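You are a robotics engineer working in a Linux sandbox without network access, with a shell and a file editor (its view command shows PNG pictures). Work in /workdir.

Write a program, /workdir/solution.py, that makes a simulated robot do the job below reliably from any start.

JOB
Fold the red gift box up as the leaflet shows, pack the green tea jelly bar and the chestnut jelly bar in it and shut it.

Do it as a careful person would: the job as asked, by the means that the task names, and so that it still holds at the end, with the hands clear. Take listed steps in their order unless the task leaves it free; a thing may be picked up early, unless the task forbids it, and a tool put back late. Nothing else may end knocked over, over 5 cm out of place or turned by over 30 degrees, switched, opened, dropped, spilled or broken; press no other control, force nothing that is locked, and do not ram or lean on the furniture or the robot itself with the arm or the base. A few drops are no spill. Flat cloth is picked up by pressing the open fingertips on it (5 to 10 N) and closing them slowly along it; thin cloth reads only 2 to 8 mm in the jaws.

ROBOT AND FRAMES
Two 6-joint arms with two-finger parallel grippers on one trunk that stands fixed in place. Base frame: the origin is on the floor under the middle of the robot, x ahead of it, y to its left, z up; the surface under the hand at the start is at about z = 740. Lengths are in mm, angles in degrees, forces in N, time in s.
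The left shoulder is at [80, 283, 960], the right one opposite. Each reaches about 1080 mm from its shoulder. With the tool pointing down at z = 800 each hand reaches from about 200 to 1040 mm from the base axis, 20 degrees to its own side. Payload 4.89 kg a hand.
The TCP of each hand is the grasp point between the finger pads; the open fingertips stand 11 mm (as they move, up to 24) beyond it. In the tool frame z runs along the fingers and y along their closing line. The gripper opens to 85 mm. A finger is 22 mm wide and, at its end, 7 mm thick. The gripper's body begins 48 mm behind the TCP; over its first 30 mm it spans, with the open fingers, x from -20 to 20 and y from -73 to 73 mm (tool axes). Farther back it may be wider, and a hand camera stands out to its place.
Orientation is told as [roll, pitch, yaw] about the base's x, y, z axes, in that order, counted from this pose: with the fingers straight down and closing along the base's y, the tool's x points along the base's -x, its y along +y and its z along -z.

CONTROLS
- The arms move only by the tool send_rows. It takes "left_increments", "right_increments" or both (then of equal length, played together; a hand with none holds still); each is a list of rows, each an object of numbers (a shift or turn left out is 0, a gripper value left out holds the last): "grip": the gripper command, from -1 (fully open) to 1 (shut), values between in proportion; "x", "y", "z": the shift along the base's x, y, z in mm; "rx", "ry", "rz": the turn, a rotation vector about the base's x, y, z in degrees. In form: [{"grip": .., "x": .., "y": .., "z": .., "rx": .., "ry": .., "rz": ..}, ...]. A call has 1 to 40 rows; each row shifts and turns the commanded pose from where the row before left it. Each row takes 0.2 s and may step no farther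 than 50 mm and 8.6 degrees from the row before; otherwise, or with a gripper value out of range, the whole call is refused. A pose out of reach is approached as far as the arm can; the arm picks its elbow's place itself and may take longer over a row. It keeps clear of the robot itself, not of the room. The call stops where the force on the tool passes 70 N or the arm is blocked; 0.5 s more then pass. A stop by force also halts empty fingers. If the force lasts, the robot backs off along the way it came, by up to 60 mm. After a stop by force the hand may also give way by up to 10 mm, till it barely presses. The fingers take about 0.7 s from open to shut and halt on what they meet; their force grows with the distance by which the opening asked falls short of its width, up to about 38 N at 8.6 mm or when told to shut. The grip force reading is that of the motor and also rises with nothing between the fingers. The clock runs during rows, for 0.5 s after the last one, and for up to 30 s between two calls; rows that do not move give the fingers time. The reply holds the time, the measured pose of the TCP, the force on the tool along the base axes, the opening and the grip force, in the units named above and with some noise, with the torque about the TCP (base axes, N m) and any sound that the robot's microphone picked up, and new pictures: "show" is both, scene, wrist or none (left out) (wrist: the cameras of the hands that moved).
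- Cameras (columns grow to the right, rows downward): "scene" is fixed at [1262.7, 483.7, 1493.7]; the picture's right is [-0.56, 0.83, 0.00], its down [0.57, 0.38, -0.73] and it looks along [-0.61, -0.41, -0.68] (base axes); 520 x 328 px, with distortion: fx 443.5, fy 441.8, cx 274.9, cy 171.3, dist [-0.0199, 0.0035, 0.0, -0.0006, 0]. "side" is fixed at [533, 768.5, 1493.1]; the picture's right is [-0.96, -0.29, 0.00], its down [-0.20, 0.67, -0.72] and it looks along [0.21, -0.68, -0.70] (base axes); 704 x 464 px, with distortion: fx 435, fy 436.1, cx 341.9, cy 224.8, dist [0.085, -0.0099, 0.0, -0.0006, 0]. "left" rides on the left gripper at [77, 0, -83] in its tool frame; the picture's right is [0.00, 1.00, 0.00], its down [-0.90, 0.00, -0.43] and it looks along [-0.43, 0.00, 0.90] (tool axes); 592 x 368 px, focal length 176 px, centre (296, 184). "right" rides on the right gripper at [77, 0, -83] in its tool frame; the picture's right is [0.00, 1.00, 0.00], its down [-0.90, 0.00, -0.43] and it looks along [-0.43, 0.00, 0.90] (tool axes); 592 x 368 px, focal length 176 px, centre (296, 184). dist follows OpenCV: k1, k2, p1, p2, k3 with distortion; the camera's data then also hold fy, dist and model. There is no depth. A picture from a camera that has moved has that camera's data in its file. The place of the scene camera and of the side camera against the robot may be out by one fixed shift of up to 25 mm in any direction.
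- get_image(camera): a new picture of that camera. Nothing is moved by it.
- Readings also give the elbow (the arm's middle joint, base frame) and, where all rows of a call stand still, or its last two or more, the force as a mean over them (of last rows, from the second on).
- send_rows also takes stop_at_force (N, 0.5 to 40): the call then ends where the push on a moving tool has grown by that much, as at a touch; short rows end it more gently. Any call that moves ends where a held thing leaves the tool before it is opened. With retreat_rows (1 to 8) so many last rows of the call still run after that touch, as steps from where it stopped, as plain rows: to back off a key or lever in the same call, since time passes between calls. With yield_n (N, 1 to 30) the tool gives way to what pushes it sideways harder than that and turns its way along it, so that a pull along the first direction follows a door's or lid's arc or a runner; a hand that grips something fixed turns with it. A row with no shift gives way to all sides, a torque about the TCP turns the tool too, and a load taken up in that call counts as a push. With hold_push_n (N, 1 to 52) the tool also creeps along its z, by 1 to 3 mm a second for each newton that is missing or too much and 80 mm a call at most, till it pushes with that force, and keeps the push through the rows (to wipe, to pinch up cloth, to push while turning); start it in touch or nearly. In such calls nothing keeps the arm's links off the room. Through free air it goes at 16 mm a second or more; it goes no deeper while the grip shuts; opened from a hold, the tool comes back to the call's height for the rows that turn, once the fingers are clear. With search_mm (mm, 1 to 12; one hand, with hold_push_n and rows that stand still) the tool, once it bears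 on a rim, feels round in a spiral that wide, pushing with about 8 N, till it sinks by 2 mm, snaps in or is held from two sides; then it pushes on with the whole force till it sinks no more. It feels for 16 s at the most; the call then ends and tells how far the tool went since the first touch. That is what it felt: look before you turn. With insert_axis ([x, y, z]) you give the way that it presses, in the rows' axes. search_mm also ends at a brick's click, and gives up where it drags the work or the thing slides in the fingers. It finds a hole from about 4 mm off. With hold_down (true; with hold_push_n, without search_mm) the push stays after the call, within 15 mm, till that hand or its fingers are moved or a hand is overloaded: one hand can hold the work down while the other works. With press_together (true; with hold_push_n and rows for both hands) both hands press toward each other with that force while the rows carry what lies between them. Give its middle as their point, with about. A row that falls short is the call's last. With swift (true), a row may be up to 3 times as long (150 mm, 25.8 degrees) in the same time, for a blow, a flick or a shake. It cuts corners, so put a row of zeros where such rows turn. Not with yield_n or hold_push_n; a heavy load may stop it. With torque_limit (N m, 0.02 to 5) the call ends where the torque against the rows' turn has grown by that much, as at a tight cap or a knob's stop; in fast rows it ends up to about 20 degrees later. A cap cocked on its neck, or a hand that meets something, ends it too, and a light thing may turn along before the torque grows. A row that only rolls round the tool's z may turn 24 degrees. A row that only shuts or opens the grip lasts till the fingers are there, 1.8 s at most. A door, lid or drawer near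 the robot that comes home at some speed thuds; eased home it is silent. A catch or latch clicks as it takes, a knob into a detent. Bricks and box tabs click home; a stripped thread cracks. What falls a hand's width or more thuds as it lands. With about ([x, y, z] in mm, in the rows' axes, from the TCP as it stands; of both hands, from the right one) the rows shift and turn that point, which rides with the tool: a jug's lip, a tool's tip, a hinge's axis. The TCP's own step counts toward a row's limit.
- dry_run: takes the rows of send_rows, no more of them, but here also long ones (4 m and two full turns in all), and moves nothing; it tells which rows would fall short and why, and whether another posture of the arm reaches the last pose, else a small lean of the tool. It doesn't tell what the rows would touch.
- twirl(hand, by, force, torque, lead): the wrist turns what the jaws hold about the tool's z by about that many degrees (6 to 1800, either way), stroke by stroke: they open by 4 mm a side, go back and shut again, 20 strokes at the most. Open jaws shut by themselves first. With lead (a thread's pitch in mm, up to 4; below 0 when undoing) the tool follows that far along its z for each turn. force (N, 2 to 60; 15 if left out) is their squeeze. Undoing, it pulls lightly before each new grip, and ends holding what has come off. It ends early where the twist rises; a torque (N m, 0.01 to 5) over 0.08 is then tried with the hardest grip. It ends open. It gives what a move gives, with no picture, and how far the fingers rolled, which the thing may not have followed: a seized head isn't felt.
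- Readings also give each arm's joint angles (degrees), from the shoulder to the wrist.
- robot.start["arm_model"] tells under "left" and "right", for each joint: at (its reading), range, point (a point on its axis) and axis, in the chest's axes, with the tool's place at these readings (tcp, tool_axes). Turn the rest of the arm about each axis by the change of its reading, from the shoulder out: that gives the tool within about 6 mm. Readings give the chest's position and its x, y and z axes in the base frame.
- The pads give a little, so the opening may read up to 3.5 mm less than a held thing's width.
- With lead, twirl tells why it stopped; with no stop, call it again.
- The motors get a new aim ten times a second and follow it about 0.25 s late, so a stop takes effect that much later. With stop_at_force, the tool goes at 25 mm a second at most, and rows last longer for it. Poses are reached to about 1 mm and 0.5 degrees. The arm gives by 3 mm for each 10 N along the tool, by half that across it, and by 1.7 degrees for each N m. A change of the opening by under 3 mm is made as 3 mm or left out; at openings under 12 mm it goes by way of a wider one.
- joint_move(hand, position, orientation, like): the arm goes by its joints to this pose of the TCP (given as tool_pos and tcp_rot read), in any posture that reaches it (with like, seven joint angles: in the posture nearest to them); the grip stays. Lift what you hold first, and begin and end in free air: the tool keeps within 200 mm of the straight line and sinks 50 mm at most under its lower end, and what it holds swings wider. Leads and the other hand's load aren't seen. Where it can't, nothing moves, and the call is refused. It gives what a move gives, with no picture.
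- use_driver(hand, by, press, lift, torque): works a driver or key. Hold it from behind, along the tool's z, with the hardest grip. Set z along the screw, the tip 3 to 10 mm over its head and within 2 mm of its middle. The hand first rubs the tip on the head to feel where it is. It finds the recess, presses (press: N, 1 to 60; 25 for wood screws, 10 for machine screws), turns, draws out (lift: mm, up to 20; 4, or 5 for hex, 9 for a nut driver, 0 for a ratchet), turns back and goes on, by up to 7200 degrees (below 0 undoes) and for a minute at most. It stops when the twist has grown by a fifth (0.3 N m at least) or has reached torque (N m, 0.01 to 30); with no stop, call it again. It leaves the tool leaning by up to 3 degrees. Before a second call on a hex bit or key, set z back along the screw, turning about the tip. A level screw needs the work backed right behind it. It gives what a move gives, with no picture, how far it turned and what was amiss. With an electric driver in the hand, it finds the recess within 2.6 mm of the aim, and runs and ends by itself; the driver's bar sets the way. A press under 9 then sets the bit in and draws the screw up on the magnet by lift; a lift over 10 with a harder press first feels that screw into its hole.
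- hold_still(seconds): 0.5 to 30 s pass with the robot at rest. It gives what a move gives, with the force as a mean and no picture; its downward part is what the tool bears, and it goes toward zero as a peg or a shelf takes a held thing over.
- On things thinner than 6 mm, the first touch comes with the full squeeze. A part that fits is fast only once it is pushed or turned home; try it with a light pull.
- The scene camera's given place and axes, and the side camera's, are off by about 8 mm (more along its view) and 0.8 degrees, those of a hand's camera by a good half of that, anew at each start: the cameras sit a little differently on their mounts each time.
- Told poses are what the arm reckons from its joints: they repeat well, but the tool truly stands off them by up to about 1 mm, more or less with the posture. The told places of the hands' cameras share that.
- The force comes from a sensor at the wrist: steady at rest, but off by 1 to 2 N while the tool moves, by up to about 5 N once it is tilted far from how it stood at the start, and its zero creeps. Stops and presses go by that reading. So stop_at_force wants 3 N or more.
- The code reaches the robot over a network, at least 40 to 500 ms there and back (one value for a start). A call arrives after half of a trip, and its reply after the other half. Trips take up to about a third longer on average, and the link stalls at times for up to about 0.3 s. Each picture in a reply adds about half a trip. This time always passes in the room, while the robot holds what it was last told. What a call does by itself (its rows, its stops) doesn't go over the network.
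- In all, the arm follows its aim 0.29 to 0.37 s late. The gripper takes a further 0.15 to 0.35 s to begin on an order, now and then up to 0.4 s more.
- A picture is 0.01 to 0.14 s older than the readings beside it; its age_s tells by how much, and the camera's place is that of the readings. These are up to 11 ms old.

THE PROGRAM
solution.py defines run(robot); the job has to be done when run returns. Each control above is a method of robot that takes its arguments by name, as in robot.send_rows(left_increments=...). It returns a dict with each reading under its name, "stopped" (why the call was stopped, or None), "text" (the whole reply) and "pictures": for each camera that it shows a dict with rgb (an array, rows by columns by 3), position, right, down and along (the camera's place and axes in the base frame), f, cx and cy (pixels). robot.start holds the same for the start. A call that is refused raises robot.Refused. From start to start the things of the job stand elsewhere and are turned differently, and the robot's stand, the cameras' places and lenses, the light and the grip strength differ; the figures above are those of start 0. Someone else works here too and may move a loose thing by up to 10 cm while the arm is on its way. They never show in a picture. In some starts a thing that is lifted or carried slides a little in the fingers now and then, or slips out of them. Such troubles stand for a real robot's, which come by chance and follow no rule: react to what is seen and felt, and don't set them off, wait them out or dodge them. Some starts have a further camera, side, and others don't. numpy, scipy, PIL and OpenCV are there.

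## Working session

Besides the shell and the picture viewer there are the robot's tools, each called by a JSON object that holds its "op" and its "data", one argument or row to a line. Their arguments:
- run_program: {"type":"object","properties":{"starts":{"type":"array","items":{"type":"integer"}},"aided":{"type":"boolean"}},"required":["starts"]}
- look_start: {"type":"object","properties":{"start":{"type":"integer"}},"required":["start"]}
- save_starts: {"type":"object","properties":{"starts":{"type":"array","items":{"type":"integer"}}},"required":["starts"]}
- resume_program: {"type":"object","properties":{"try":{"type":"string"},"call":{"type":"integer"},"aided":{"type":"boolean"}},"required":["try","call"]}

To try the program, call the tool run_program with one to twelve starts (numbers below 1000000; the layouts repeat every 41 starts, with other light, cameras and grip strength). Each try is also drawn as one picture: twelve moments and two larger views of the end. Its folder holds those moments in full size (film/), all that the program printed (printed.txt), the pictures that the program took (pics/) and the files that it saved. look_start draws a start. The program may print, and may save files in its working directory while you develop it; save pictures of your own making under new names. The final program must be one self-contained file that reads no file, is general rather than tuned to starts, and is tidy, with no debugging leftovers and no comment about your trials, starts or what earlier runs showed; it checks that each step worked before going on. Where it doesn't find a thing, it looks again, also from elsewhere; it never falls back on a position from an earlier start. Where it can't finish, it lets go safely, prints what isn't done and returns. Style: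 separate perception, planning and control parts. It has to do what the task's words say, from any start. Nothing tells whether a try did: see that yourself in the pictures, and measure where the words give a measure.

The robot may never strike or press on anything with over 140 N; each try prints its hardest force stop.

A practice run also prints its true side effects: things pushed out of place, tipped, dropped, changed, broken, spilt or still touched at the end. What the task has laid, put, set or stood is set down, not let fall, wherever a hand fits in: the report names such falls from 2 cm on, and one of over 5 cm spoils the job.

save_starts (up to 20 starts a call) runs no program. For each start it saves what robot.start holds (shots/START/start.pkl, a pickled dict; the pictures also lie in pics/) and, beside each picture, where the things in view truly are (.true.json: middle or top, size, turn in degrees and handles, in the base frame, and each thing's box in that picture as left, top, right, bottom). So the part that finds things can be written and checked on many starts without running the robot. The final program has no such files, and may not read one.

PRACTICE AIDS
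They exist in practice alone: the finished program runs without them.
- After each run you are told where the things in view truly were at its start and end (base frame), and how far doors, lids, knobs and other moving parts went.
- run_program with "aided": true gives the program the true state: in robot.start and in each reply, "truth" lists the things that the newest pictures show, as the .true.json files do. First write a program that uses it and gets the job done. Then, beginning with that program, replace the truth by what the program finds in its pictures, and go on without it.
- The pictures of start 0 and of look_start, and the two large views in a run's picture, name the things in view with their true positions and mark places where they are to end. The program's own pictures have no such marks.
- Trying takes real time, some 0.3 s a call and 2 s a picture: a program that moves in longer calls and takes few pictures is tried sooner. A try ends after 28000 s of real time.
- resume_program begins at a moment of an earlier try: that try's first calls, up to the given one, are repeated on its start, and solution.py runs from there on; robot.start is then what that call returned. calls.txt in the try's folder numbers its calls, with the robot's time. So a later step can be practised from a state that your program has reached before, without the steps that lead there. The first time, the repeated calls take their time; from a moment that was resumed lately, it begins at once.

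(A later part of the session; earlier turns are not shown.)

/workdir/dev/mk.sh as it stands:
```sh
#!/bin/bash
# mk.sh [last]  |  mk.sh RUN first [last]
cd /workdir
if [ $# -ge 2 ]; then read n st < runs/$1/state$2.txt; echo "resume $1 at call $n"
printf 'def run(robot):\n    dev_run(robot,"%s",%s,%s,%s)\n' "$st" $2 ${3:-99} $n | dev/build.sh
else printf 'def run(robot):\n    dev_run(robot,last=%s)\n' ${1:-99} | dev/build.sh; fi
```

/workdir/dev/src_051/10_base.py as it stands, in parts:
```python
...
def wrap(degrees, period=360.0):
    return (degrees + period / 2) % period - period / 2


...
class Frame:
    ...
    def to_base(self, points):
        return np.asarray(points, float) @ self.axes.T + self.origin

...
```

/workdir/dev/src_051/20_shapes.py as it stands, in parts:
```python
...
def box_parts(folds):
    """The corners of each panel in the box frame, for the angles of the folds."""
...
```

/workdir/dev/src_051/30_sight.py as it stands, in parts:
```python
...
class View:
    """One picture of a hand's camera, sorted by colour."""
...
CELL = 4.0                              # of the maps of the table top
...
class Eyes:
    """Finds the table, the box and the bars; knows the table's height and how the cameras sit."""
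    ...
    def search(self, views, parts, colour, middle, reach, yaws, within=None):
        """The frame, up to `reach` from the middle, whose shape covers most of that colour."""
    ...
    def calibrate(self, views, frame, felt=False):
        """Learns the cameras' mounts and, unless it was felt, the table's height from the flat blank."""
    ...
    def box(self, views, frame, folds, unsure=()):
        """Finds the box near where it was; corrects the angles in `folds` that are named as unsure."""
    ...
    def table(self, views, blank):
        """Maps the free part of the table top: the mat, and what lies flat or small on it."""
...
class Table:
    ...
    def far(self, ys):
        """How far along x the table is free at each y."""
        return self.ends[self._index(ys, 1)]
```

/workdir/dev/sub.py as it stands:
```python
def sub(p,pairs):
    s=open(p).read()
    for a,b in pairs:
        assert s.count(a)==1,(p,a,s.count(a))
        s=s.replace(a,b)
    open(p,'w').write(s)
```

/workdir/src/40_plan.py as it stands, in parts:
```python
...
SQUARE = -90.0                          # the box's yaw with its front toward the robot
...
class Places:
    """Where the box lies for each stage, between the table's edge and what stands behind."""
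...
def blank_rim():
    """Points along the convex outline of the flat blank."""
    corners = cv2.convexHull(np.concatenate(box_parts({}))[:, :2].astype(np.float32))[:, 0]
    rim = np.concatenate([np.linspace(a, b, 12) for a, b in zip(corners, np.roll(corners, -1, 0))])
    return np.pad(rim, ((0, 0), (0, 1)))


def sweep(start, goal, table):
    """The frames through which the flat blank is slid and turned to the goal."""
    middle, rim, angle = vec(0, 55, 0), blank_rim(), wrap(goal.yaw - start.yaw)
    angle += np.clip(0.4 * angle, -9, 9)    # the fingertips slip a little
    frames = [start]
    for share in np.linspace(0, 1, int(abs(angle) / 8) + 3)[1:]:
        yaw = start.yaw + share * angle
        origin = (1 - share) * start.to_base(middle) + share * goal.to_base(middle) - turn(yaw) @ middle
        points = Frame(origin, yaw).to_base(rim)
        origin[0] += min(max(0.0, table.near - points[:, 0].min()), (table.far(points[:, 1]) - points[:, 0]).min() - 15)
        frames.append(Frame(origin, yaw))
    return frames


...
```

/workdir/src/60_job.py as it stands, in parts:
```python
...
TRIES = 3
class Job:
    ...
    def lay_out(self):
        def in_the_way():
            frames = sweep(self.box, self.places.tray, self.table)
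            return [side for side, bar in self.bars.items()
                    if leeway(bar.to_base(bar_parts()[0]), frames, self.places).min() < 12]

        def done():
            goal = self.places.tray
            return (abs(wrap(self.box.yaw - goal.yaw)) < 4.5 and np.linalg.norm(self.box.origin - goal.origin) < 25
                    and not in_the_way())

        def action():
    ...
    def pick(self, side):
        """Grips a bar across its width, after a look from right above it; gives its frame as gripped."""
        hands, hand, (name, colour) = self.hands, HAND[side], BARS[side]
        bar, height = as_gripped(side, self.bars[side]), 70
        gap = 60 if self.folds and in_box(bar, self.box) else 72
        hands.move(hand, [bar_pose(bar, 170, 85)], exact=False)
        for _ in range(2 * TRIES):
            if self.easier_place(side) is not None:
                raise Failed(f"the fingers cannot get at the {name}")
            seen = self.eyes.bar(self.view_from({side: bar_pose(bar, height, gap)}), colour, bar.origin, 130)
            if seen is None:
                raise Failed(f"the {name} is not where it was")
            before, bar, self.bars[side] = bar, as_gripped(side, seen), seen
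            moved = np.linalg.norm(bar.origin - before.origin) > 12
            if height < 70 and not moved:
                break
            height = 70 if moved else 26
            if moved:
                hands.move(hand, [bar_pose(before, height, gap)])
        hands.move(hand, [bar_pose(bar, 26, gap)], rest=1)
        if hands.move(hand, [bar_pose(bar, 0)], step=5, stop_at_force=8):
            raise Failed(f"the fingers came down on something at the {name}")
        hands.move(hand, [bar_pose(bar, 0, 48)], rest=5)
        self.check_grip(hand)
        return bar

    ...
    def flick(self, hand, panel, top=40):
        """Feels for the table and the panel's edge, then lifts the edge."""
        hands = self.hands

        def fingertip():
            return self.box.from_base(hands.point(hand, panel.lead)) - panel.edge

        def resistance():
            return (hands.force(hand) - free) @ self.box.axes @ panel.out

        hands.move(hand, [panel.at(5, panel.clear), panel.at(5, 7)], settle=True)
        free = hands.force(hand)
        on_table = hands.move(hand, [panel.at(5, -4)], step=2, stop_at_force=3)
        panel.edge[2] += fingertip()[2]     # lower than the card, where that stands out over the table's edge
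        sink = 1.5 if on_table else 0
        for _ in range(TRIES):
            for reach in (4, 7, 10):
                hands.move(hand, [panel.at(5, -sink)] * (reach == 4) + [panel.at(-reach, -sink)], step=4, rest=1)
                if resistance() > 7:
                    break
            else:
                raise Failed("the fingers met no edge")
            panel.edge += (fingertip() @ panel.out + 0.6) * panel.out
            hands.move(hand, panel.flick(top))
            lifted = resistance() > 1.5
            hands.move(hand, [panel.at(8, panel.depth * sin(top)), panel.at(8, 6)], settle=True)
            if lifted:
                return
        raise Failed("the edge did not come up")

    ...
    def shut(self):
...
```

```bash
cd /workdir && cat runs/055_start44/pics/003_left.json | head -c 600; echo; cat > dev/t_table.py <<'E'
import sys,glob,json,os
from PIL import Image
exec(''.join(open(f).read() for f in sorted(glob.glob('src/[1-4]*.py'))))
np.set_printoptions(suppress=True,precision=0,linewidth=200)
def load(p):
    d=json.load(open(p[:-4]+'.json')); d['rgb']=np.array(Image.open(p).convert('RGB')); return View('left' if 'left' in p else 'right',d)
tiles=[]
for run in sys.argv[1:]:
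    ps=[p for p in sorted(glob.glob(run+'/pics/*.png')) if not os.path.basename(p).startswith('000') and ('left' in p or 'right' in p)][:6]
    vs=[load(p) for p in ps]; far=vs[:4]; e=Eyes(740.)
    b=e.search(far,box_parts({}),'red',(700,0),360,np.arange(-180,180,4)); b=e.calibrate(far,b); b=e.calibrate(vs,b); e.height=740.; b=e.calibrate(vs,b,True)
    t=e.table(far,b); P=Places(t,740.); fr=sweep(b,P.tray,t)
    print(run[5:],'near',t.near,'tray',P.tray.origin[:2],'lid',P.lid.origin[0],'shut',P.shut.origin[0],'end',sweep(P.tray,P.tray,t)[-1].origin[:2],'far',t.far(np.arange(-240,241,40)))
    im=np.dstack([(t.clearance>0)*200]*3).astype(np.uint8)
    for f,c in ((b,(255,0,0)),(P.tray,(0,160,0))):
        cv2.polylines(im,[((f.to_base(blank_rim())-t.corner)[:,1::-1]/CELL).astype(np.int32)],True,c)
    tiles.append(im[::-1,::-1][60:320])
while len(tiles)%4: tiles.append(tiles[0]*0)
Image.fromarray(np.vstack([np.hstack(tiles[i:i+4]) for i in range(0,len(tiles),4)])).save('/tmp/tables.png')
E
python dev/t_table.py runs/055_start* runs/051_start23 runs/051_start1
```

```text
{"position": [393.3, 219.3, 1213.3], "right": [0.0004, 1.0, 0.0011], "down": [0.9026, -0.0009, 0.4306], "along": [0.4306, 0.0009, -0.9026], "f": 176.1, "cx": 296.0, "cy": 184.0, "age_s": 0.026}
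055_start40 near 456.0 tray [646.   0.] lid 535.0 shut 560.0 end [646.   0.] far [1020. 1020. 1024. 1024. 1024. 1024. 1024. 1024. 1028. 1028. 1252. 1260. 1240.]
055_start41 near 404.0 tray [594.   0.] lid 535.0 shut 560.0 end [594.   0.] far [1188. 1184.  980.  980.  980.  980.  980.  980.  980.  980.  980.  980. 1016.]
055_start43 near 304.0 tray [534.   0.] lid 467.0 shut 557.0 end [534.   0.] far [1092.  920.  832.  832.  836.  848.  852.  860.  864.  876.  884.  892. 1092.]
055_start44 near 356.0 tray [495.  60.] lid 455.0 shut 545.0 end [530.  60.] far [1140. 1140.  832.  804.  808.  820.  832.  844.  856.  868.  880.  892.  904.]
055_start46 near 356.0 tray [590.   0.] lid 535.0 shut 560.0 end [590.   0.] far [ 908.  908.  908.  904.  900.  904.  904.  904.  900.  900. 1140. 1140. 1144.]
055_start47 near 352.0 tray [590.   0.] lid 535.0 shut 560.0 end [590.   0.] far [ 900.  900.  900.  900.  904.  904.  916.  916.  920.  920.  928. 1144. 1144.]
055_start48 near 404.0 tray [594.   0.] lid 535.0 shut 560.0 end [594.   0.] far [ 944.  948.  956.  960.  964.  972.  976.  980.  988.  996. 1184. 1184. 1184.]
055_start51 near 404.0 tray [594.   0.] lid 535.0 shut 560.0 end [594.   0.] far [ 932.  932.  928.  924.  924.  920.  916.  916.  996. 1188. 1188. 1188. 1188.]
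055_start52 near 404.0 tray [594. -60.] lid 535.0 shut 560.0 end [594. -60.] far [ 996.  976.  964.  956.  940.  920.  900.  900.  888.  876.  876.  988. 1192.]
055_start55 near 456.0 tray [646.   0.] lid 535.0 shut 560.0 end [646.   0.] far [1236. 1236.  968.  964.  964.  960.  956.  956.  952.  952.  948.  944.  952.]
051_start23 near 304.0 tray [443.   0.] lid 391.0 shut 481.0 end [458.   0.] far [1092.  864.  748.  748.  756.  764.  768.  776.  780.  788.  792.  800. 1088.]
051_start1 near 304.0 tray [530.   0.] lid 463.0 shut 553.0 end [530.   0.] far [1076.  852.  848.  844.  840.  836.  836.  832.  832.  828.  824. 1088. 1088.]
```

View /tmp/tables.png

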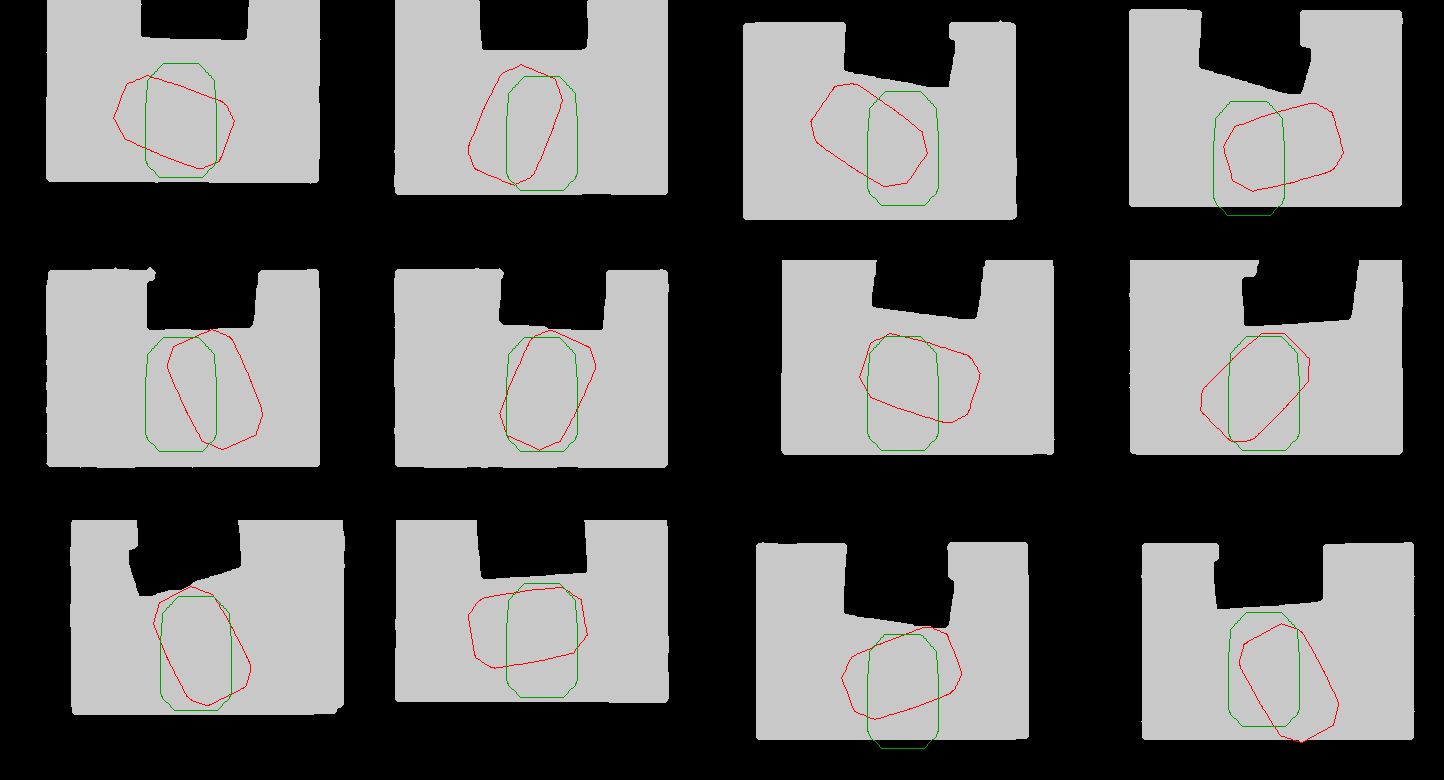

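```bash
cd /workdir && python - <<'E'
import sys; sys.path.insert(0,'dev')
from sub import sub
sub('src/40_plan.py',[
('''    frames = [start]
    for share''','''    frames, near = [start], min(table.near, goal.to_base(rim)[:, 0].min())
    for share'''),
('max(0.0, table.near - points[:, 0].min())','max(0.0, near - points[:, 0].min())')])
sub('src/60_job.py',[
('''            goal = self.places.tray
            return (abs(wrap(self.box.yaw - goal.yaw)) < 4.5 and np.linalg.norm(self.box.origin - goal.origin) < 25
                    and not in_the_way())
''','''            end = sweep(self.box, self.places.tray, self.table)[-1]
            return (abs(wrap(self.box.yaw - SQUARE)) < 4.5 and np.linalg.norm(self.box.origin - end.origin) < 25
                    and not in_the_way())
''')])
E
grep -v get_image runs/050_start19/log.txt | awk '/^== /{s=$0} {a[NR]=s; l[NR]=$0} END{for(i=1;i<=NR;i++) c[a[i]]++; for(k in c) print c[k],k}' | sort -k3,3n; cat runs/050_start19/printed.txt; awk '{print $1,$2,$4}' runs/055_start47/calls.txt | awk '{if($3=="get_image"){if(n>0)printf "%s:%d ",$1,n; n=0}else n++}'
```

```text
10 == 0 find the box and the bars after call 0 t=0
55 == 1 lay the blank square to the robot after call 14 t=24.8
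43 == 2 fold the left side up after call 66 t=117.4
19 == 3 fold the right side up after call 108 t=203.8
18 == 4 fold the left ears in after call 126 t=239.6
18 == 5 fold the right ears in after call 143 t=293.2
35 == 6 fold the front wall over and lock its tabs after call 160 t=348.9
22 == 7 crease the left wing after call 193 t=418.2
19 == 8 crease the right wing after call 214 t=459.7
21 == 9 crease the flap after call 232 t=492.8
19 == 10 fold the back wall up after call 252 t=532.1
19 == 11 pack the green tea jelly bar after call 270 t=573.1
26 == 12 pack the chestnut jelly bar after call 289 t=613.5
17 == 13 shut the lid after call 314 t=660.8
Backing off: the edge did not come up
Backing off: the arm cannot get there: row 21 (row 21: the arm would meet the other arm; short by 10.0 mm and 0.0 degrees)
Backing off: the arm cannot get there: row 1 (row 1: the arm would meet the other arm; short by 37.0 mm and 2.0 degrees)
3:2 6:1 9:1 16:5 20:2 22:1 32:9 35:1 43:6 46:1 54:6 57:1 65:6 69:2 74:4 88:13 92:2 97:4 102:4 106:2 111:4 120:8 124:2 129:4 137:7 141:2 146:4 154:7 158:2 165:6 189:23 193:2 200:6 210:9 214:2 219:4 228:8 232:2 239:6 250:10 254:2 259:4 268:8 271:1 275:2 277:1 284:6 288:2 290:1 294:2 296:1 306:9 310:2 312:1 316:2 318:1 328:9 332:2 334:1 346:10 349:1 
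```

```bash
cd /workdir && awk '/== 2 /{f=1} /== 3 /{f=0} f' runs/050_start19/log.txt | grep -v get_image | cut -c1-200;  awk '/== 2 /{f=1} /== 3 /{f=0} f' runs/051_start19/log.txt | grep -v get_image | cut -c1-200
```

```text
== 2 fold the left side up after call 66 t=117.4
67 t=122.7 (l F[-0.1, -0.1, -0.1]) r[14] [596.0, -33.9, 837.9] F[-0.6, 0.1, 0.2] g0.0/30.6 
68 t=126.5 l[14] [652.1, 119.8, 975.9] F[0.1, 0.6, 0.4] g0.0/30.1 (r F[-0.5, 0.4, 0.0]) 
  look69 [595.8  -1. ] -90.5 a=0.98 err[-1.2  1. ] -0.5 
70 t=128.4 (l F[0.1, 0.8, 0.4]) r[3] [595.5, -33.6, 776.7] F[-0.7, 0.2, -0.8] g0.0/30.3 
71 t=130.6 (l F[0.1, 0.9, 0.4]) r[8] [595.5, -33.5, 768.5] F[-0.9, -0.2, 0.5] g0.0/28.0 stopped in row 7 (right hand): F
72 t=132.6 (l F[0.2, 0.6, 0.5]) r[5] [595.4, -33.7, 767.8] F[-6.9, -1.9, 22.9] g0.0/28.2 
73 t=134.1 l[3] [650.7, 120.9, 977.0] F[0.3, 0.4, 0.3] g0.0/30.5 (r F[-6.7, -1.7, 23.0]) 
  look74 [595.9  -1.2] -90.5 a=0.96 err[-1.1  0.8] -0.5 
75 t=137.1 l[8] [596.9, 157.9, 771.7] F[-0.2, 0.0, 0.5] g0.0/30.4 (r F[-6.3, -1.7, 22.6]) 
76 t=139.1 l[6] [597.1, 157.5, 764.1] F[-0.2, 0.1, 0.8] g0.0/30.3 (r F[-6.5, -1.6, 22.9]) stopped in row 6 (left hand): F
77 t=141.0 l[5] [598.3, 151.5, 764.0] F[-0.2, 6.4, 5.3] g0.0/28.1 (r F[-5.9, -1.7, 22.5]) 
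78 t=142.3 l[2] [598.3, 151.0, 764.0] F[0.7, 14.0, 6.1] g0.0/27.1 (r F[-5.8, -2.7, 22.6]) 
79 t=144.7 l[7] [597.5, 137.3, 797.7] F[-0.5, 0.4, 0.3] g0.0/31.0 (r F[-5.7, -2.7, 22.5]) 
80 t=146.4 l[4] [597.7, 159.7, 770.3] F[0.1, -0.3, 0.2] g0.0/30.9 (r F[-4.3, -3.7, 24.5]) 
81 t=148.8 l[7] [598.0, 151.1, 764.1] F[-0.5, 8.1, 5.3] g0.0/27.7 (r F[-3.9, -3.8, 24.2]) 
82 t=151.1 l[7] [597.4, 137.0, 797.4] F[-0.5, 0.0, -0.4] g0.0/30.4 (r F[-4.1, -3.7, 24.6]) 
83 t=152.9 l[4] [598.0, 160.3, 770.1] F[-0.5, -0.2, 0.5] g0.0/30.9 (r F[-4.2, -3.2, 24.2]) 
84 t=155.2 l[7] [598.0, 151.4, 763.9] F[-1.3, 9.4, 5.5] g0.0/28.2 (r F[-3.7, -3.6, 24.4]) 
85 t=157.6 l[7] [597.4, 136.6, 797.6] F[-0.1, 0.3, -0.2] g0.0/30.2 (r F[-3.9, -3.6, 24.2]) 
86 t=159.3 l[4] [597.5, 159.8, 769.9] F[-0.2, -0.7, 0.5] g0.0/30.3 (r F[-3.9, -3.3, 24.2]) 
87 t=167.7 l[13] [597.6, 159.9, 930.3] F[-0.2, 0.0, -0.5] g12.1/0.1 r[13] [595.0, -33.6, 919.2] F[-0.6, -0.1, -1.4] g12.1/0.1 
88 t=169.9 l[6] [651.1, 120.0, 976.0] F[0.0, 0.3, 0.3] g0.0/30.3 r[6] [651.0, -123.3, 976.5] F[-0.8, 0.6, -1.4] g0.0/30.7 
  look90 [596.8  -2.1] -90.1 a=0.98 err[-0.2  0.9] -0.1 LS=-1/2 LF=-0/0 LB=1/0
  look90 [596.8  -2.1] -90.1 a=0.98 err[-0.2  0.9] -0.1 LS=-1/2 LF=-0/0 LB=1/0
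91 t=173.3 (l F[-0.3, 0.3, 0.2]) r[6] [596.6, -35.6, 837.9] F[-1.3, 0.2, -0.7] g0.0/30.2 
92 t=174.8 l[3] [652.0, 120.3, 976.0] F[-0.1, 0.4, 0.4] g0.0/30.2 (r F[-1.2, 0.1, -0.7]) 
  look93 [596.1  -1.9] -90.4 a=0.96 err[-0.9  1.1] -0.4 
94 t=176.8 (l F[0.0, 0.6, -0.1]) r[3] [595.8, -34.9, 776.1] F[-0.9, 0.5, -0.4] g0.0/30.7 
95 t=178.8 (l F[-0.2, 0.2, 0.2]) r[8] [595.9, -35.0, 768.2] F[-1.3, 0.6, 0.7] g0.0/27.5 stopped in row 7 (right hand): F
96 t=180.8 (l F[-0.1, 0.3, 0.3]) r[5] [595.8, -35.0, 767.7] F[-7.2, -1.2, 22.9] g0.0/27.8 
97 t=182.3 l[3] [650.7, 120.3, 976.6] F[-0.3, 0.6, 0.0] g0.0/30.4 (r F[-6.9, -1.0, 23.0]) 
  look98 [596.4  -1.8] -90.4 a=0.97 err[-1.6  1.2] -0.4 
99 t=185.3 l[8] [597.3, 156.7, 771.2] F[-0.3, 0.2, 0.4] g0.0/30.2 (r F[-7.3, -0.9, 22.9]) 
100 t=187.3 l[6] [596.9, 157.0, 763.9] F[-0.4, -0.3, 0.9] g0.0/30.5 (r F[-6.9, -0.8, 23.0]) stopped in row 6 (left hand): F
101 t=189.3 l[5] [598.6, 151.2, 764.0] F[-1.3, 9.1, 5.0] g0.0/27.8 (r F[-6.5, -0.9, 22.7]) 
102 t=191.6 l[7] [598.1, 138.0, 798.0] F[0.1, 5.0, 1.6] g0.0/27.8 (r F[-6.1, -1.5, 22.9]) 
103 t=193.3 l[4] [598.2, 159.7, 769.6] F[-0.3, -0.1, 0.8] g0.0/30.8 (r F[-6.2, -1.0, 22.6]) 
104 t=200.0 l[24] [598.5, 130.1, 850.5] F[-0.2, -0.4, -0.3] g0.0/30.0 (r F[-4.6, -0.4, 24.3]) 
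105 t=201.5 (l F[-0.4, -0.6, 0.2]) r[3] [595.9, -35.7, 882.3] F[-1.5, 0.3, -1.3] g0.0/30.1 
106 t=203.8 l[6] [652.2, 119.8, 975.7] F[0.2, 0.3, 0.0] g0.0/30.3 r[6] [651.3, -124.8, 972.2] F[-0.9, 0.5, -0.8] g0.0/30.5 
  look108 [597.2  -2.5] -90.0 a=0.97 err[-0.8  0.5] -0.0 LS=87/84 LF=-35/-32 LB=-34/-32
  look108 [597.1  -2.6] -90.0 a=0.84 err[-0.9  0.4] 0.0 LS=62/84 LF=-29/-32 LB=-22/-32
== 2 fold the left side up after call 66 t=118.4
67 t=123.8 (l F[-0.7, -0.1, -0.2]) r[14] [596.2, -34.9, 837.3] F[-0.8, -0.2, -0.6] g0.0/29.4 
68 t=127.5 l[14] [652.8, 120.2, 976.4] F[0.4, 0.4, 0.4] g0.0/31.1 (r F[-1.1, -0.1, -0.5]) 
  look69 [595.9  -1.2] -90.5 a=0.96 err[-1.1  0.8] -0.5 
70 t=129.5 (l F[0.4, 0.5, 0.3]) r[3] [595.8, -35.1, 775.6] F[-0.9, 0.2, -0.3] g0.0/29.8 
71 t=131.4 (l F[0.5, 0.6, 0.4]) r[8] [596.0, -35.0, 768.6] F[-0.7, 0.4, 0.3] g0.0/27.7 stopped in row 6 (right hand): F
72 t=133.4 (l F[0.4, 0.4, 0.5]) r[5] [596.0, -35.3, 767.8] F[-6.5, -1.1, 22.6] g0.0/27.9 
73 t=135.0 l[3] [650.1, 119.8, 976.5] F[0.2, 0.2, 0.2] g0.0/30.5 (r F[-6.4, -1.1, 22.7]) 
  look74 [595.9  -1.1] -90.5 a=0.97 err[-1.1  0.9] -0.5 
75 t=138.0 l[8] [597.6, 158.2, 771.2] F[-0.2, -0.2, 0.3] g0.0/31.1 (r F[-6.9, -3.4, 24.9]) 
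76 t=140.0 l[6] [596.9, 158.1, 764.3] F[-0.3, 0.4, 0.7] g0.0/29.8 (r F[-6.3, -3.2, 24.9]) stopped in row 6 (left hand): F
77 t=141.9 l[5] [597.9, 151.5, 764.0] F[-0.1, 7.9, 4.9] g0.0/27.7 (r F[-6.0, -3.4, 24.7]) 
78 t=144.3 l[7] [597.3, 137.2, 797.9] F[-0.3, 0.1, -0.6] g0.0/30.6 (r F[-6.0, -3.5, 24.7]) 
79 t=146.0 l[4] [597.7, 160.1, 770.1] F[-0.3, -0.8, 0.6] g0.0/30.1 (r F[-3.7, -2.1, 23.9]) 
80 t=148.1 l[6] [597.8, 151.7, 764.1] F[-1.2, 9.7, 5.7] g0.0/27.8 (r F[-3.4, -2.8, 24.0]) 
81 t=150.4 l[7] [597.3, 138.9, 798.2] F[-1.6, 5.3, 2.6] g0.0/27.9 (r F[-3.3, -2.7, 24.0]) 
82 t=152.2 l[4] [597.1, 160.9, 770.1] F[-0.1, -0.2, 0.8] g0.0/30.6 (r F[-4.1, -0.2, 23.9]) 
83 t=158.9 l[24] [598.2, 129.9, 850.8] F[-0.4, -0.1, 0.4] g0.0/30.9 (r F[-3.7, -2.6, 24.4]) 
84 t=160.4 (l F[-0.2, 0.2, 0.3]) r[3] [595.3, -34.4, 882.0] F[-0.8, 0.3, -1.1] g0.0/29.7 
85 t=163.5 l[6] [651.8, 120.0, 975.8] F[-0.1, 0.3, 0.2] g0.0/30.5 r[6] [649.8, -123.3, 971.4] F[-0.1, 0.7, -1.9] g0.0/29.5 
  look87 [596.9  -2.3] -90.0 a=0.96 err[-0.1 -0.3] -0.0 LS=86/84 LF=-36/-32 LB=-35/-33
  look87 [596.8  -2.4] -90.0 a=0.80 err[-0.2 -0.4] -0.0 LS=48/84 LF=-10/-32 LB=-11/-33
```

```bash
cd /workdir && cat > /tmp/t.py <<'E'
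import glob,re
for run in sorted(glob.glob('runs/05[01]_start*')+glob.glob('runs/04[5678]_start*')):
    out=[];step=None;prev=None
    for l in open(run+'/log.txt'):
        if l.startswith('== '): step=int(l.split()[1])
        m=re.search(r' ([lr])\[(\d+)\] \[(.*?)\] F\[(.*?)\] g(.*?)/([\d.]+)',l)
        if not m or step not in (2,3,6,7,8,9): continue
        p=[float(x) for x in m[3].split(',')];F=[float(x) for x in m[4].split(',')]
        ax=0 if step in (6,9) else 1
        if prev and int(m[2]) in (7,8) and prev[0][2]<767 and 785<p[2]<812:
            out.append(f"{step}:{abs(prev[1][ax]):.0f}/{prev[1][2]:.0f}>{abs(F[ax]):.0f}"+('!' if abs(F[ax])<1.8 else ''))
        prev=(p,F)
    if out: print(run[5:],' '.join(out))
E
python /tmp/t.py
```

```text
045_start31 7:7/4>6 8:12/5>6 9:13/1>5
046_start23 2:12/6>6 3:12/7>7 6:15/5>1! 6:10/1>1! 6:11/2>4 7:12/5>5 8:10/6>5 9:9/3>5
046_start25 2:7/4>5 3:14/5>6
047_start16 2:15/6>7 3:11/6>6 6:10/7>3 7:14/5>4 8:13/5>5 9:16/1>5
047_start23 2:11/6>5 3:12/7>7 6:18/5>1! 6:11/4>0! 6:12/2>1! 6:21/3>1! 6:10/2>0! 6:12/1>1! 6:20/3>1! 6:10/2>0! 6:10/1>0!
047_start25 2:7/5>5 3:10/4>0! 3:14/5>3 6:11/7>4 7:11/5>5 8:13/4>5
047_start31 2:8/5>0! 2:10/6>8 3:12/5>4 6:10/8>5 7:7/3>4 8:13/4>6 9:15/0>5
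047_start34 2:9/4>1! 2:8/4>6 3:8/4>0! 3:9/4>1! 3:8/4>5 6:9/6>5 7:12/5>5 8:8/4>5
047_start8 2:12/6>6 3:11/5>5 6:10/7>4 7:13/6>7 8:9/4>6 9:12/2>5
048_start1 2:11/5>1! 2:10/6>2 3:12/6>6 6:8/7>4 7:9/4>6 8:9/4>4 9:14/1>6
048_start16 2:15/6>7 3:11/6>5 6:11/8>4 7:12/4>4 8:8/5>4 9:14/1>6
048_start23 2:12/8>6 3:12/7>6 6:8/1>4
048_start25 2:7/4>0! 2:9/5>1! 3:12/6>5 6:13/6>3 7:11/4>4 8:14/6>5 9:8/2>3
048_start35 2:15/7>6 3:10/5>4 6:10/6>4 7:13/5>6 8:9/5>6 9:12/1>4
048_start8 2:9/6>7 3:12/6>7 6:11/6>3 7:14/6>6 8:8/4>5 9:11/1>6
050_start12 2:12/4>6 3:8/5>5 6:10/6>4 7:9/4>5 8:8/4>5 9:11/1>5
050_start13 2:13/4>0! 2:10/5>2 3:10/4>0! 3:10/4>5 6:9/6>3 7:10/5>6 8:7/4>6 9:13/0>5
050_start19 2:14/6>0! 2:8/5>0! 2:9/6>0! 2:9/5>5 3:11/4>6 6:10/5>4 7:10/5>5 8:12/4>4 9:12/0>6
050_start20 2:13/4>1! 2:10/2>4 3:10/5>0! 3:10/3>2 6:10/7>4 7:11/4>6 8:15/7>5 9:13/2>6
050_start23 2:15/7>7 3:11/7>7 6:11/1>4 7:9/5>4 8:11/6>6 9:10/3>4
050_start24 2:11/5>7 3:12/5>0! 3:9/5>2 6:14/7>4 7:11/3>6 8:15/5>5 9:9/2>5
050_start27 2:12/5>0! 2:8/4>0! 2:9/4>2 3:10/4>6 6:11/5>4 7:12/5>6 8:13/5>6 9:11/1>6
050_start32 2:9/4>6 3:12/4>6 6:12/7>4 7:10/4>5 8:12/5>5 9:10/2>5
050_start4 2:12/5>7 3:9/5>6 6:9/7>4 7:11/4>6 8:12/6>5 9:13/1>6
050_start9 2:11/5>7 3:8/5>6 6:11/7>4 7:7/4>4 8:7/4>6 9:9/2>4
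051_start1 2:10/5>0! 2:9/3>4 3:12/7>7 6:11/8>4 7:7/4>6 8:10/6>5 9:14/2>6
051_start12 2:12/4>6 3:10/5>6 6:10/7>4 7:8/3>4 8:11/5>5 9:11/0>5
051_start19 2:8/5>0! 2:10/6>5 3:11/5>0! 3:10/5>5 6:11/5>4 7:12/4>5 8:13/5>5 9:14/-0>5
051_start20 2:12/4>1! 2:10/4>2 3:8/5>5 6:10/7>3 7:10/4>4 8:15/5>5 9:14/1>5
051_start23 2:12/7>7 3:13/7>7 6:9/0>3 7:9/6>3 8:11/5>4 9:9/2>4
051_start27 2:13/6>0! 2:8/5>5 3:10/5>6 6:10/5>3 7:13/4>6 8:10/4>5 9:10/2>5
051_start4 2:12/5>7 3:10/6>7 6:10/7>3 7:10/5>5 8:11/5>5 9:12/2>5
051_start9 2:12/5>6 3:11/5>6 6:13/7>4 7:8/4>4 8:12/6>6 9:10/3>5
```

```bash
cd /workdir && python - <<'E'
import sys; sys.path.insert(0,'dev')
from sub import sub
sub('src/60_job.py',[('''        for _ in range(TRIES):
            for reach in''','''        for _ in range(2 * TRIES):
            for reach in''')])
E
python dev/t_table.py runs/055_start44 runs/051_start23 && dev/mk.sh
```

```text
055_start44 near 356.0 tray [495.  60.] lid 455.0 shut 545.0 end [495.  60.] far [1140. 1140.  832.  804.  808.  820.  832.  844.  856.  868.  880.  892.  904.]
051_start23 near 304.0 tray [443.   0.] lid 391.0 shut 481.0 end [443.   0.] far [1092.  864.  748.  748.  756.  764.  768.  776.  780.  788.  792.  800. 1088.]
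```

{"op": "run_program", "data": {
  "starts": [44,43,55,15,17,18,21,22,26,28],
  "aided": true
}}

```text
start 44: the program ran to its end; ended at 746 s after 373 calls; force stops 0; side effects: none; picture: runs/056_start44/film.png
truly, at the start (base frame, mm): red gift box middle [607.0, -129.0, 741.0], turned 16.0 degrees; green tea jelly bar middle [590.0, 303.0, 751.0], turned 134.0 degrees; red gift box inside top [607.0, -128.0, 742.0], turned 16.0 degrees; chestnut jelly bar middle [511.0, -358.0, 751.0], turned -42.0 degrees; red gift box lid flap middle [537.0, 122.0, 741.0], turned to -0.0 degrees (shut 90.0, open 0.0); red gift box lid middle [559.0, 42.0, 741.0], turned to 0.0 degrees (shut 90.0, open 0.0); red gift box right lid wing middle [661.0, 74.0, 741.0], turned to 0.0 degrees (shut 90.0, open 0.0); red gift box left lid wing middle [455.0, 16.0, 741.0], turned to 0.0 degrees (shut 90.0, open 0.0); red gift box back wall middle [583.0, -42.0, 741.0], turned to -0.0 degrees (shut 90.0, open 0.0); red gift box left front ear middle [520.0, -249.0, 741.0], turned to -0.0 degrees (shut 90.0, open 0.0); red gift box right back ear middle [695.0, -11.0, 741.0], turned to 0.0 degrees (shut 90.0, open 0.0); red gift box left back ear middle [471.0, -74.0, 741.0], turned to 0.0 degrees (shut 90.0, open 0.0); red gift box inner wall middle [647.0, -271.0, 741.0], turned to -0.0 degrees (shut 90.0, open 0.0); red gift box wall top middle [640.0, -244.0, 741.0], turned to -0.0 degrees (shut 90.0, open 0.0); red gift box front wall middle [632.0, -216.0, 741.0], turned to -0.0 degrees (shut 90.0, open 0.0); red gift box left side middle [495.0, -161.0, 741.0], turned to -0.0 degrees (shut 90.0, open 0.0)
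truly, at the end (base frame, mm): red gift box middle [561.0, 56.0, 741.0], turned -87.0 degrees; green tea jelly bar middle [563.0, 91.0, 753.0], turned 92.0 degrees; red gift box inside top [562.0, 56.0, 742.0], turned -87.0 degrees; chestnut jelly bar middle [566.0, 21.0, 753.0], turned -88.0 degrees; red gift box left lid wing middle [559.0, 144.0, 773.0], turned to 88.0 degrees (shut 90.0, open 0.0); red gift box left back ear middle [620.0, 122.0, 767.0], turned to 89.5 degrees (shut 90.0, open 0.0); red gift box left side middle [557.0, 147.0, 767.0], turned to 89.3 degrees (shut 90.0, open 0.0); red gift box lid middle [566.0, 56.0, 792.0], turned to 92.7 degrees (shut 90.0, open 0.0); red gift box back wall middle [626.0, 59.0, 767.0], turned to 87.7 degrees (shut 90.0, open 0.0); red gift box wall top middle [498.0, 53.0, 793.0], turned to 87.9 degrees (shut 90.0, open 0.0); red gift box left front ear middle [496.0, 115.0, 767.0], turned to 89.6 degrees (shut 90.0, open 0.0); red gift box right lid wing middle [567.0, -32.0, 773.0], turned to 88.0 degrees (shut 90.0, open 0.0); red gift box right side middle [565.0, -36.0, 767.0], turned to 89.3 degrees (shut 90.0, open 0.0); red gift box lid flap middle [505.0, 53.0, 770.0], turned to 87.2 degrees (shut 90.0, open 0.0); red gift box inner wall middle [501.0, 53.0, 767.0], turned to 91.3 degrees (shut 90.0, open 0.0); red gift box front wall middle [496.0, 53.0, 767.0], turned to 89.5 degrees (shut 90.0, open 0.0)
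truly, parts that move: red gift box lid flap turns from 90 (shut) to 0 (open) degrees: -0 at the start, -0 to 109 on the way, 87.2 at the end; red gift box lid turns from 90 (shut) to 0 (open) degrees: 0 at the start, -1.5 to 92.7 on the way, 92.7 at the end; red gift box right lid wing turns from 90 (shut) to 0 (open) degrees: 0 at the start, 0 to 90.1 on the way, 88 at the end; red gift box left lid wing turns from 90 (shut) to 0 (open) degrees: 0 at the start, 0 to 88 on the way, 88 at the end; red gift box back wall turns from 90 (shut) to 0 (open) degrees: -0 at the start, -0.2 to 90.5 on the way, 87.7 at the end; red gift box left front ear turns from 90 (shut) to 0 (open) degrees: -0 at the start, -33.3 to 141.8 on the way, 89.6 at the end; red gift box right back ear turns from 90 (shut) to 0 (open) degrees: 0 at the start, -35.6 to 90.1 on the way, 89.5 at the end; red gift box left back ear turns from 90 (shut) to 0 (open) degrees: 0 at the start, -36.2 to 89.5 on the way, 89.5 at the end

start 43: the program ran to its end; ended at 568 s after 309 calls; force stops 0; side effects: none; picture: runs/056_start43/film.png
truly, at the start (base frame, mm): red gift box middle [671.0, 177.0, 741.0], turned 145.0 degrees; green tea jelly bar middle [503.0, 429.0, 751.0], turned 132.0 degrees; red gift box inside top [670.0, 176.0, 742.0], turned 145.0 degrees; chestnut jelly bar middle [753.0, -145.0, 751.0], turned -171.0 degrees; red gift box right front ear middle [627.0, 319.0, 741.0], turned to -0.0 degrees (shut 90.0, open 0.0); red gift box lid flap middle [522.0, -37.0, 741.0], turned to -0.0 degrees (shut 90.0, open 0.0); red gift box lid middle [570.0, 31.0, 741.0], turned to 0.0 degrees (shut 90.0, open 0.0); red gift box left lid wing middle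 [656.0, -33.0, 741.0], turned to 0.0 degrees (shut 90.0, open 0.0); red gift box inner wall middle [754.0, 298.0, 741.0], turned to -0.0 degrees (shut 90.0, open 0.0); red gift box wall top middle [739.0, 275.0, 741.0], turned to -0.0 degrees (shut 90.0, open 0.0); red gift box right side middle [575.0, 244.0, 741.0], turned to -0.0 degrees (shut 90.0, open 0.0); red gift box front wall middle [722.0, 252.0, 741.0], turned to -0.0 degrees (shut 90.0, open 0.0); red gift box right lid wing middle [480.0, 89.0, 741.0], turned to 0.0 degrees (shut 90.0, open 0.0); red gift box back wall middle [619.0, 103.0, 741.0], turned to -0.0 degrees (shut 90.0, open 0.0); red gift box left back ear middle [716.0, 37.0, 741.0], turned to 0.0 degrees (shut 90.0, open 0.0); red gift box right back ear middle [524.0, 170.0, 741.0], turned to 0.0 degrees (shut 90.0, open 0.0)
truly, at the end (base frame, mm): red gift box middle [570.0, -5.0, 741.0], turned -93.0 degrees; green tea jelly bar middle [575.0, 30.0, 753.0], turned 88.0 degrees; red gift box inside top [572.0, -5.0, 742.0], turned -93.0 degrees; chestnut jelly bar middle [570.0, -40.0, 753.0], turned 87.0 degrees; red gift box right lid wing middle [569.0, -93.0, 773.0], turned to 88.0 degrees (shut 90.0, open 0.0); red gift box left lid wing middle [577.0, 83.0, 773.0], turned to 88.0 degrees (shut 90.0, open 0.0); red gift box right side middle [566.0, -96.0, 767.0], turned to 89.2 degrees (shut 90.0, open 0.0); red gift box left side middle [575.0, 86.0, 767.0], turned to 89.2 degrees (shut 90.0, open 0.0); red gift box right back ear middle [630.0, -71.0, 767.0], turned to 89.6 degrees (shut 90.0, open 0.0); red gift box lid middle [576.0, -5.0, 793.0], turned to 92.4 degrees (shut 90.0, open 0.0); red gift box right front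 ear middle [505.0, -64.0, 767.0], turned to 89.6 degrees (shut 90.0, open 0.0); red gift box left front ear middle [511.0, 60.0, 767.0], turned to 89.6 degrees (shut 90.0, open 0.0); red gift box left back ear middle [636.0, 56.0, 767.0], turned to 89.6 degrees (shut 90.0, open 0.0); red gift box wall top middle [508.0, -2.0, 793.0], turned to 86.1 degrees (shut 90.0, open 0.0); red gift box lid flap middle [514.0, -3.0, 771.0], turned to 87.4 degrees (shut 90.0, open 0.0); red gift box back wall middle [636.0, -8.0, 767.0], turned to 87.7 degrees (shut 90.0, open 0.0)
truly, parts that move: red gift box right front ear turns from 90 (shut) to 0 (open) degrees: -0 at the start, -33 to 140.6 on the way, 89.6 at the end; red gift box lid flap turns from 90 (shut) to 0 (open) degrees: -0 at the start, -0 to 107.9 on the way, 87.4 at the end; red gift box lid turns from 90 (shut) to 0 (open) degrees: 0 at the start, -1.6 to 92.4 on the way, 92.4 at the end; red gift box left lid wing turns from 90 (shut) to 0 (open) degrees: 0 at the start, 0 to 88 on the way, 88 at the end; red gift box inner wall turns from 90 (shut) to 0 (open) degrees: -0 at the start, -0 to 124.6 on the way, 93.1 at the end; red gift box wall top turns from 90 (shut) to 0 (open) degrees: -0 at the start, -0 to 87.8 on the way, 86.1 at the end; red gift box right side turns from 90 (shut) to 0 (open) degrees: -0 at the start, -0 to 89.2 on the way, 89.2 at the end; red gift box front wall turns from 90 (shut) to 0 (open) degrees: -0 at the start, -0.1 to 90.5 on the way, 89.5 at the end

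start 55: the program ran to its end; ended at 610 s after 299 calls; force stops 0; side effects: none; picture: runs/056_start55/film.png
truly, at the start (base frame, mm): red gift box middle [749.0, 112.0, 741.0], turned -171.0 degrees; green tea jelly bar middle [803.0, 362.0, 751.0], turned 135.0 degrees; red gift box inside top [749.0, 110.0, 742.0], turned -171.0 degrees; chestnut jelly bar middle [779.0, -350.0, 751.0], turned 103.0 degrees; red gift box right front ear middle [619.0, 183.0, 741.0], turned to -0.0 degrees (shut 90.0, open 0.0); red gift box right side middle [633.0, 93.0, 741.0], turned to -0.0 degrees (shut 90.0, open 0.0); red gift box inner wall middle [725.0, 257.0, 741.0], turned to -0.0 degrees (shut 90.0, open 0.0); red gift box wall top middle [729.0, 229.0, 741.0], turned to -0.0 degrees (shut 90.0, open 0.0); red gift box front wall middle [734.0, 201.0, 741.0], turned to -0.0 degrees (shut 90.0, open 0.0); red gift box right lid wing middle [672.0, -84.0, 741.0], turned to 0.0 degrees (shut 90.0, open 0.0); red gift box right back ear middle [648.0, 4.0, 741.0], turned to 0.0 degrees (shut 90.0, open 0.0); red gift box left front ear middle [849.0, 221.0, 741.0], turned to -0.0 degrees (shut 90.0, open 0.0); red gift box back wall middle [763.0, 22.0, 741.0], turned to -0.0 degrees (shut 90.0, open 0.0); red gift box lid flap middle [791.0, -146.0, 741.0], turned to -0.0 degrees (shut 90.0, open 0.0); red gift box lid middle [778.0, -64.0, 741.0], turned to 0.0 degrees (shut 90.0, open 0.0); red gift box left side middle [864.0, 131.0, 741.0], turned to -0.0 degrees (shut 90.0, open 0.0)
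truly, at the end (base frame, mm): red gift box middle [563.0, 0.0, 741.0], turned -93.0 degrees; green tea jelly bar middle [568.0, 35.0, 753.0], turned 87.0 degrees; red gift box inside top [565.0, 0.0, 742.0], turned -93.0 degrees; chestnut jelly bar middle [563.0, -35.0, 753.0], turned 87.0 degrees; red gift box right back ear middle [622.0, -67.0, 767.0], turned to 89.6 degrees (shut 90.0, open 0.0); red gift box left back ear middle [629.0, 60.0, 767.0], turned to 89.6 degrees (shut 90.0, open 0.0); red gift box left lid wing middle [570.0, 88.0, 773.0], turned to 88.0 degrees (shut 90.0, open 0.0); red gift box right lid wing middle [561.0, -88.0, 773.0], turned to 88.0 degrees (shut 90.0, open 0.0); red gift box left side middle [568.0, 91.0, 767.0], turned to 89.2 degrees (shut 90.0, open 0.0); red gift box right side middle [558.0, -91.0, 767.0], turned to 89.2 degrees (shut 90.0, open 0.0); red gift box lid middle [569.0, 0.0, 793.0], turned to 92.5 degrees (shut 90.0, open 0.0); red gift box back wall middle [629.0, -3.0, 767.0], turned to 87.7 degrees (shut 90.0, open 0.0)
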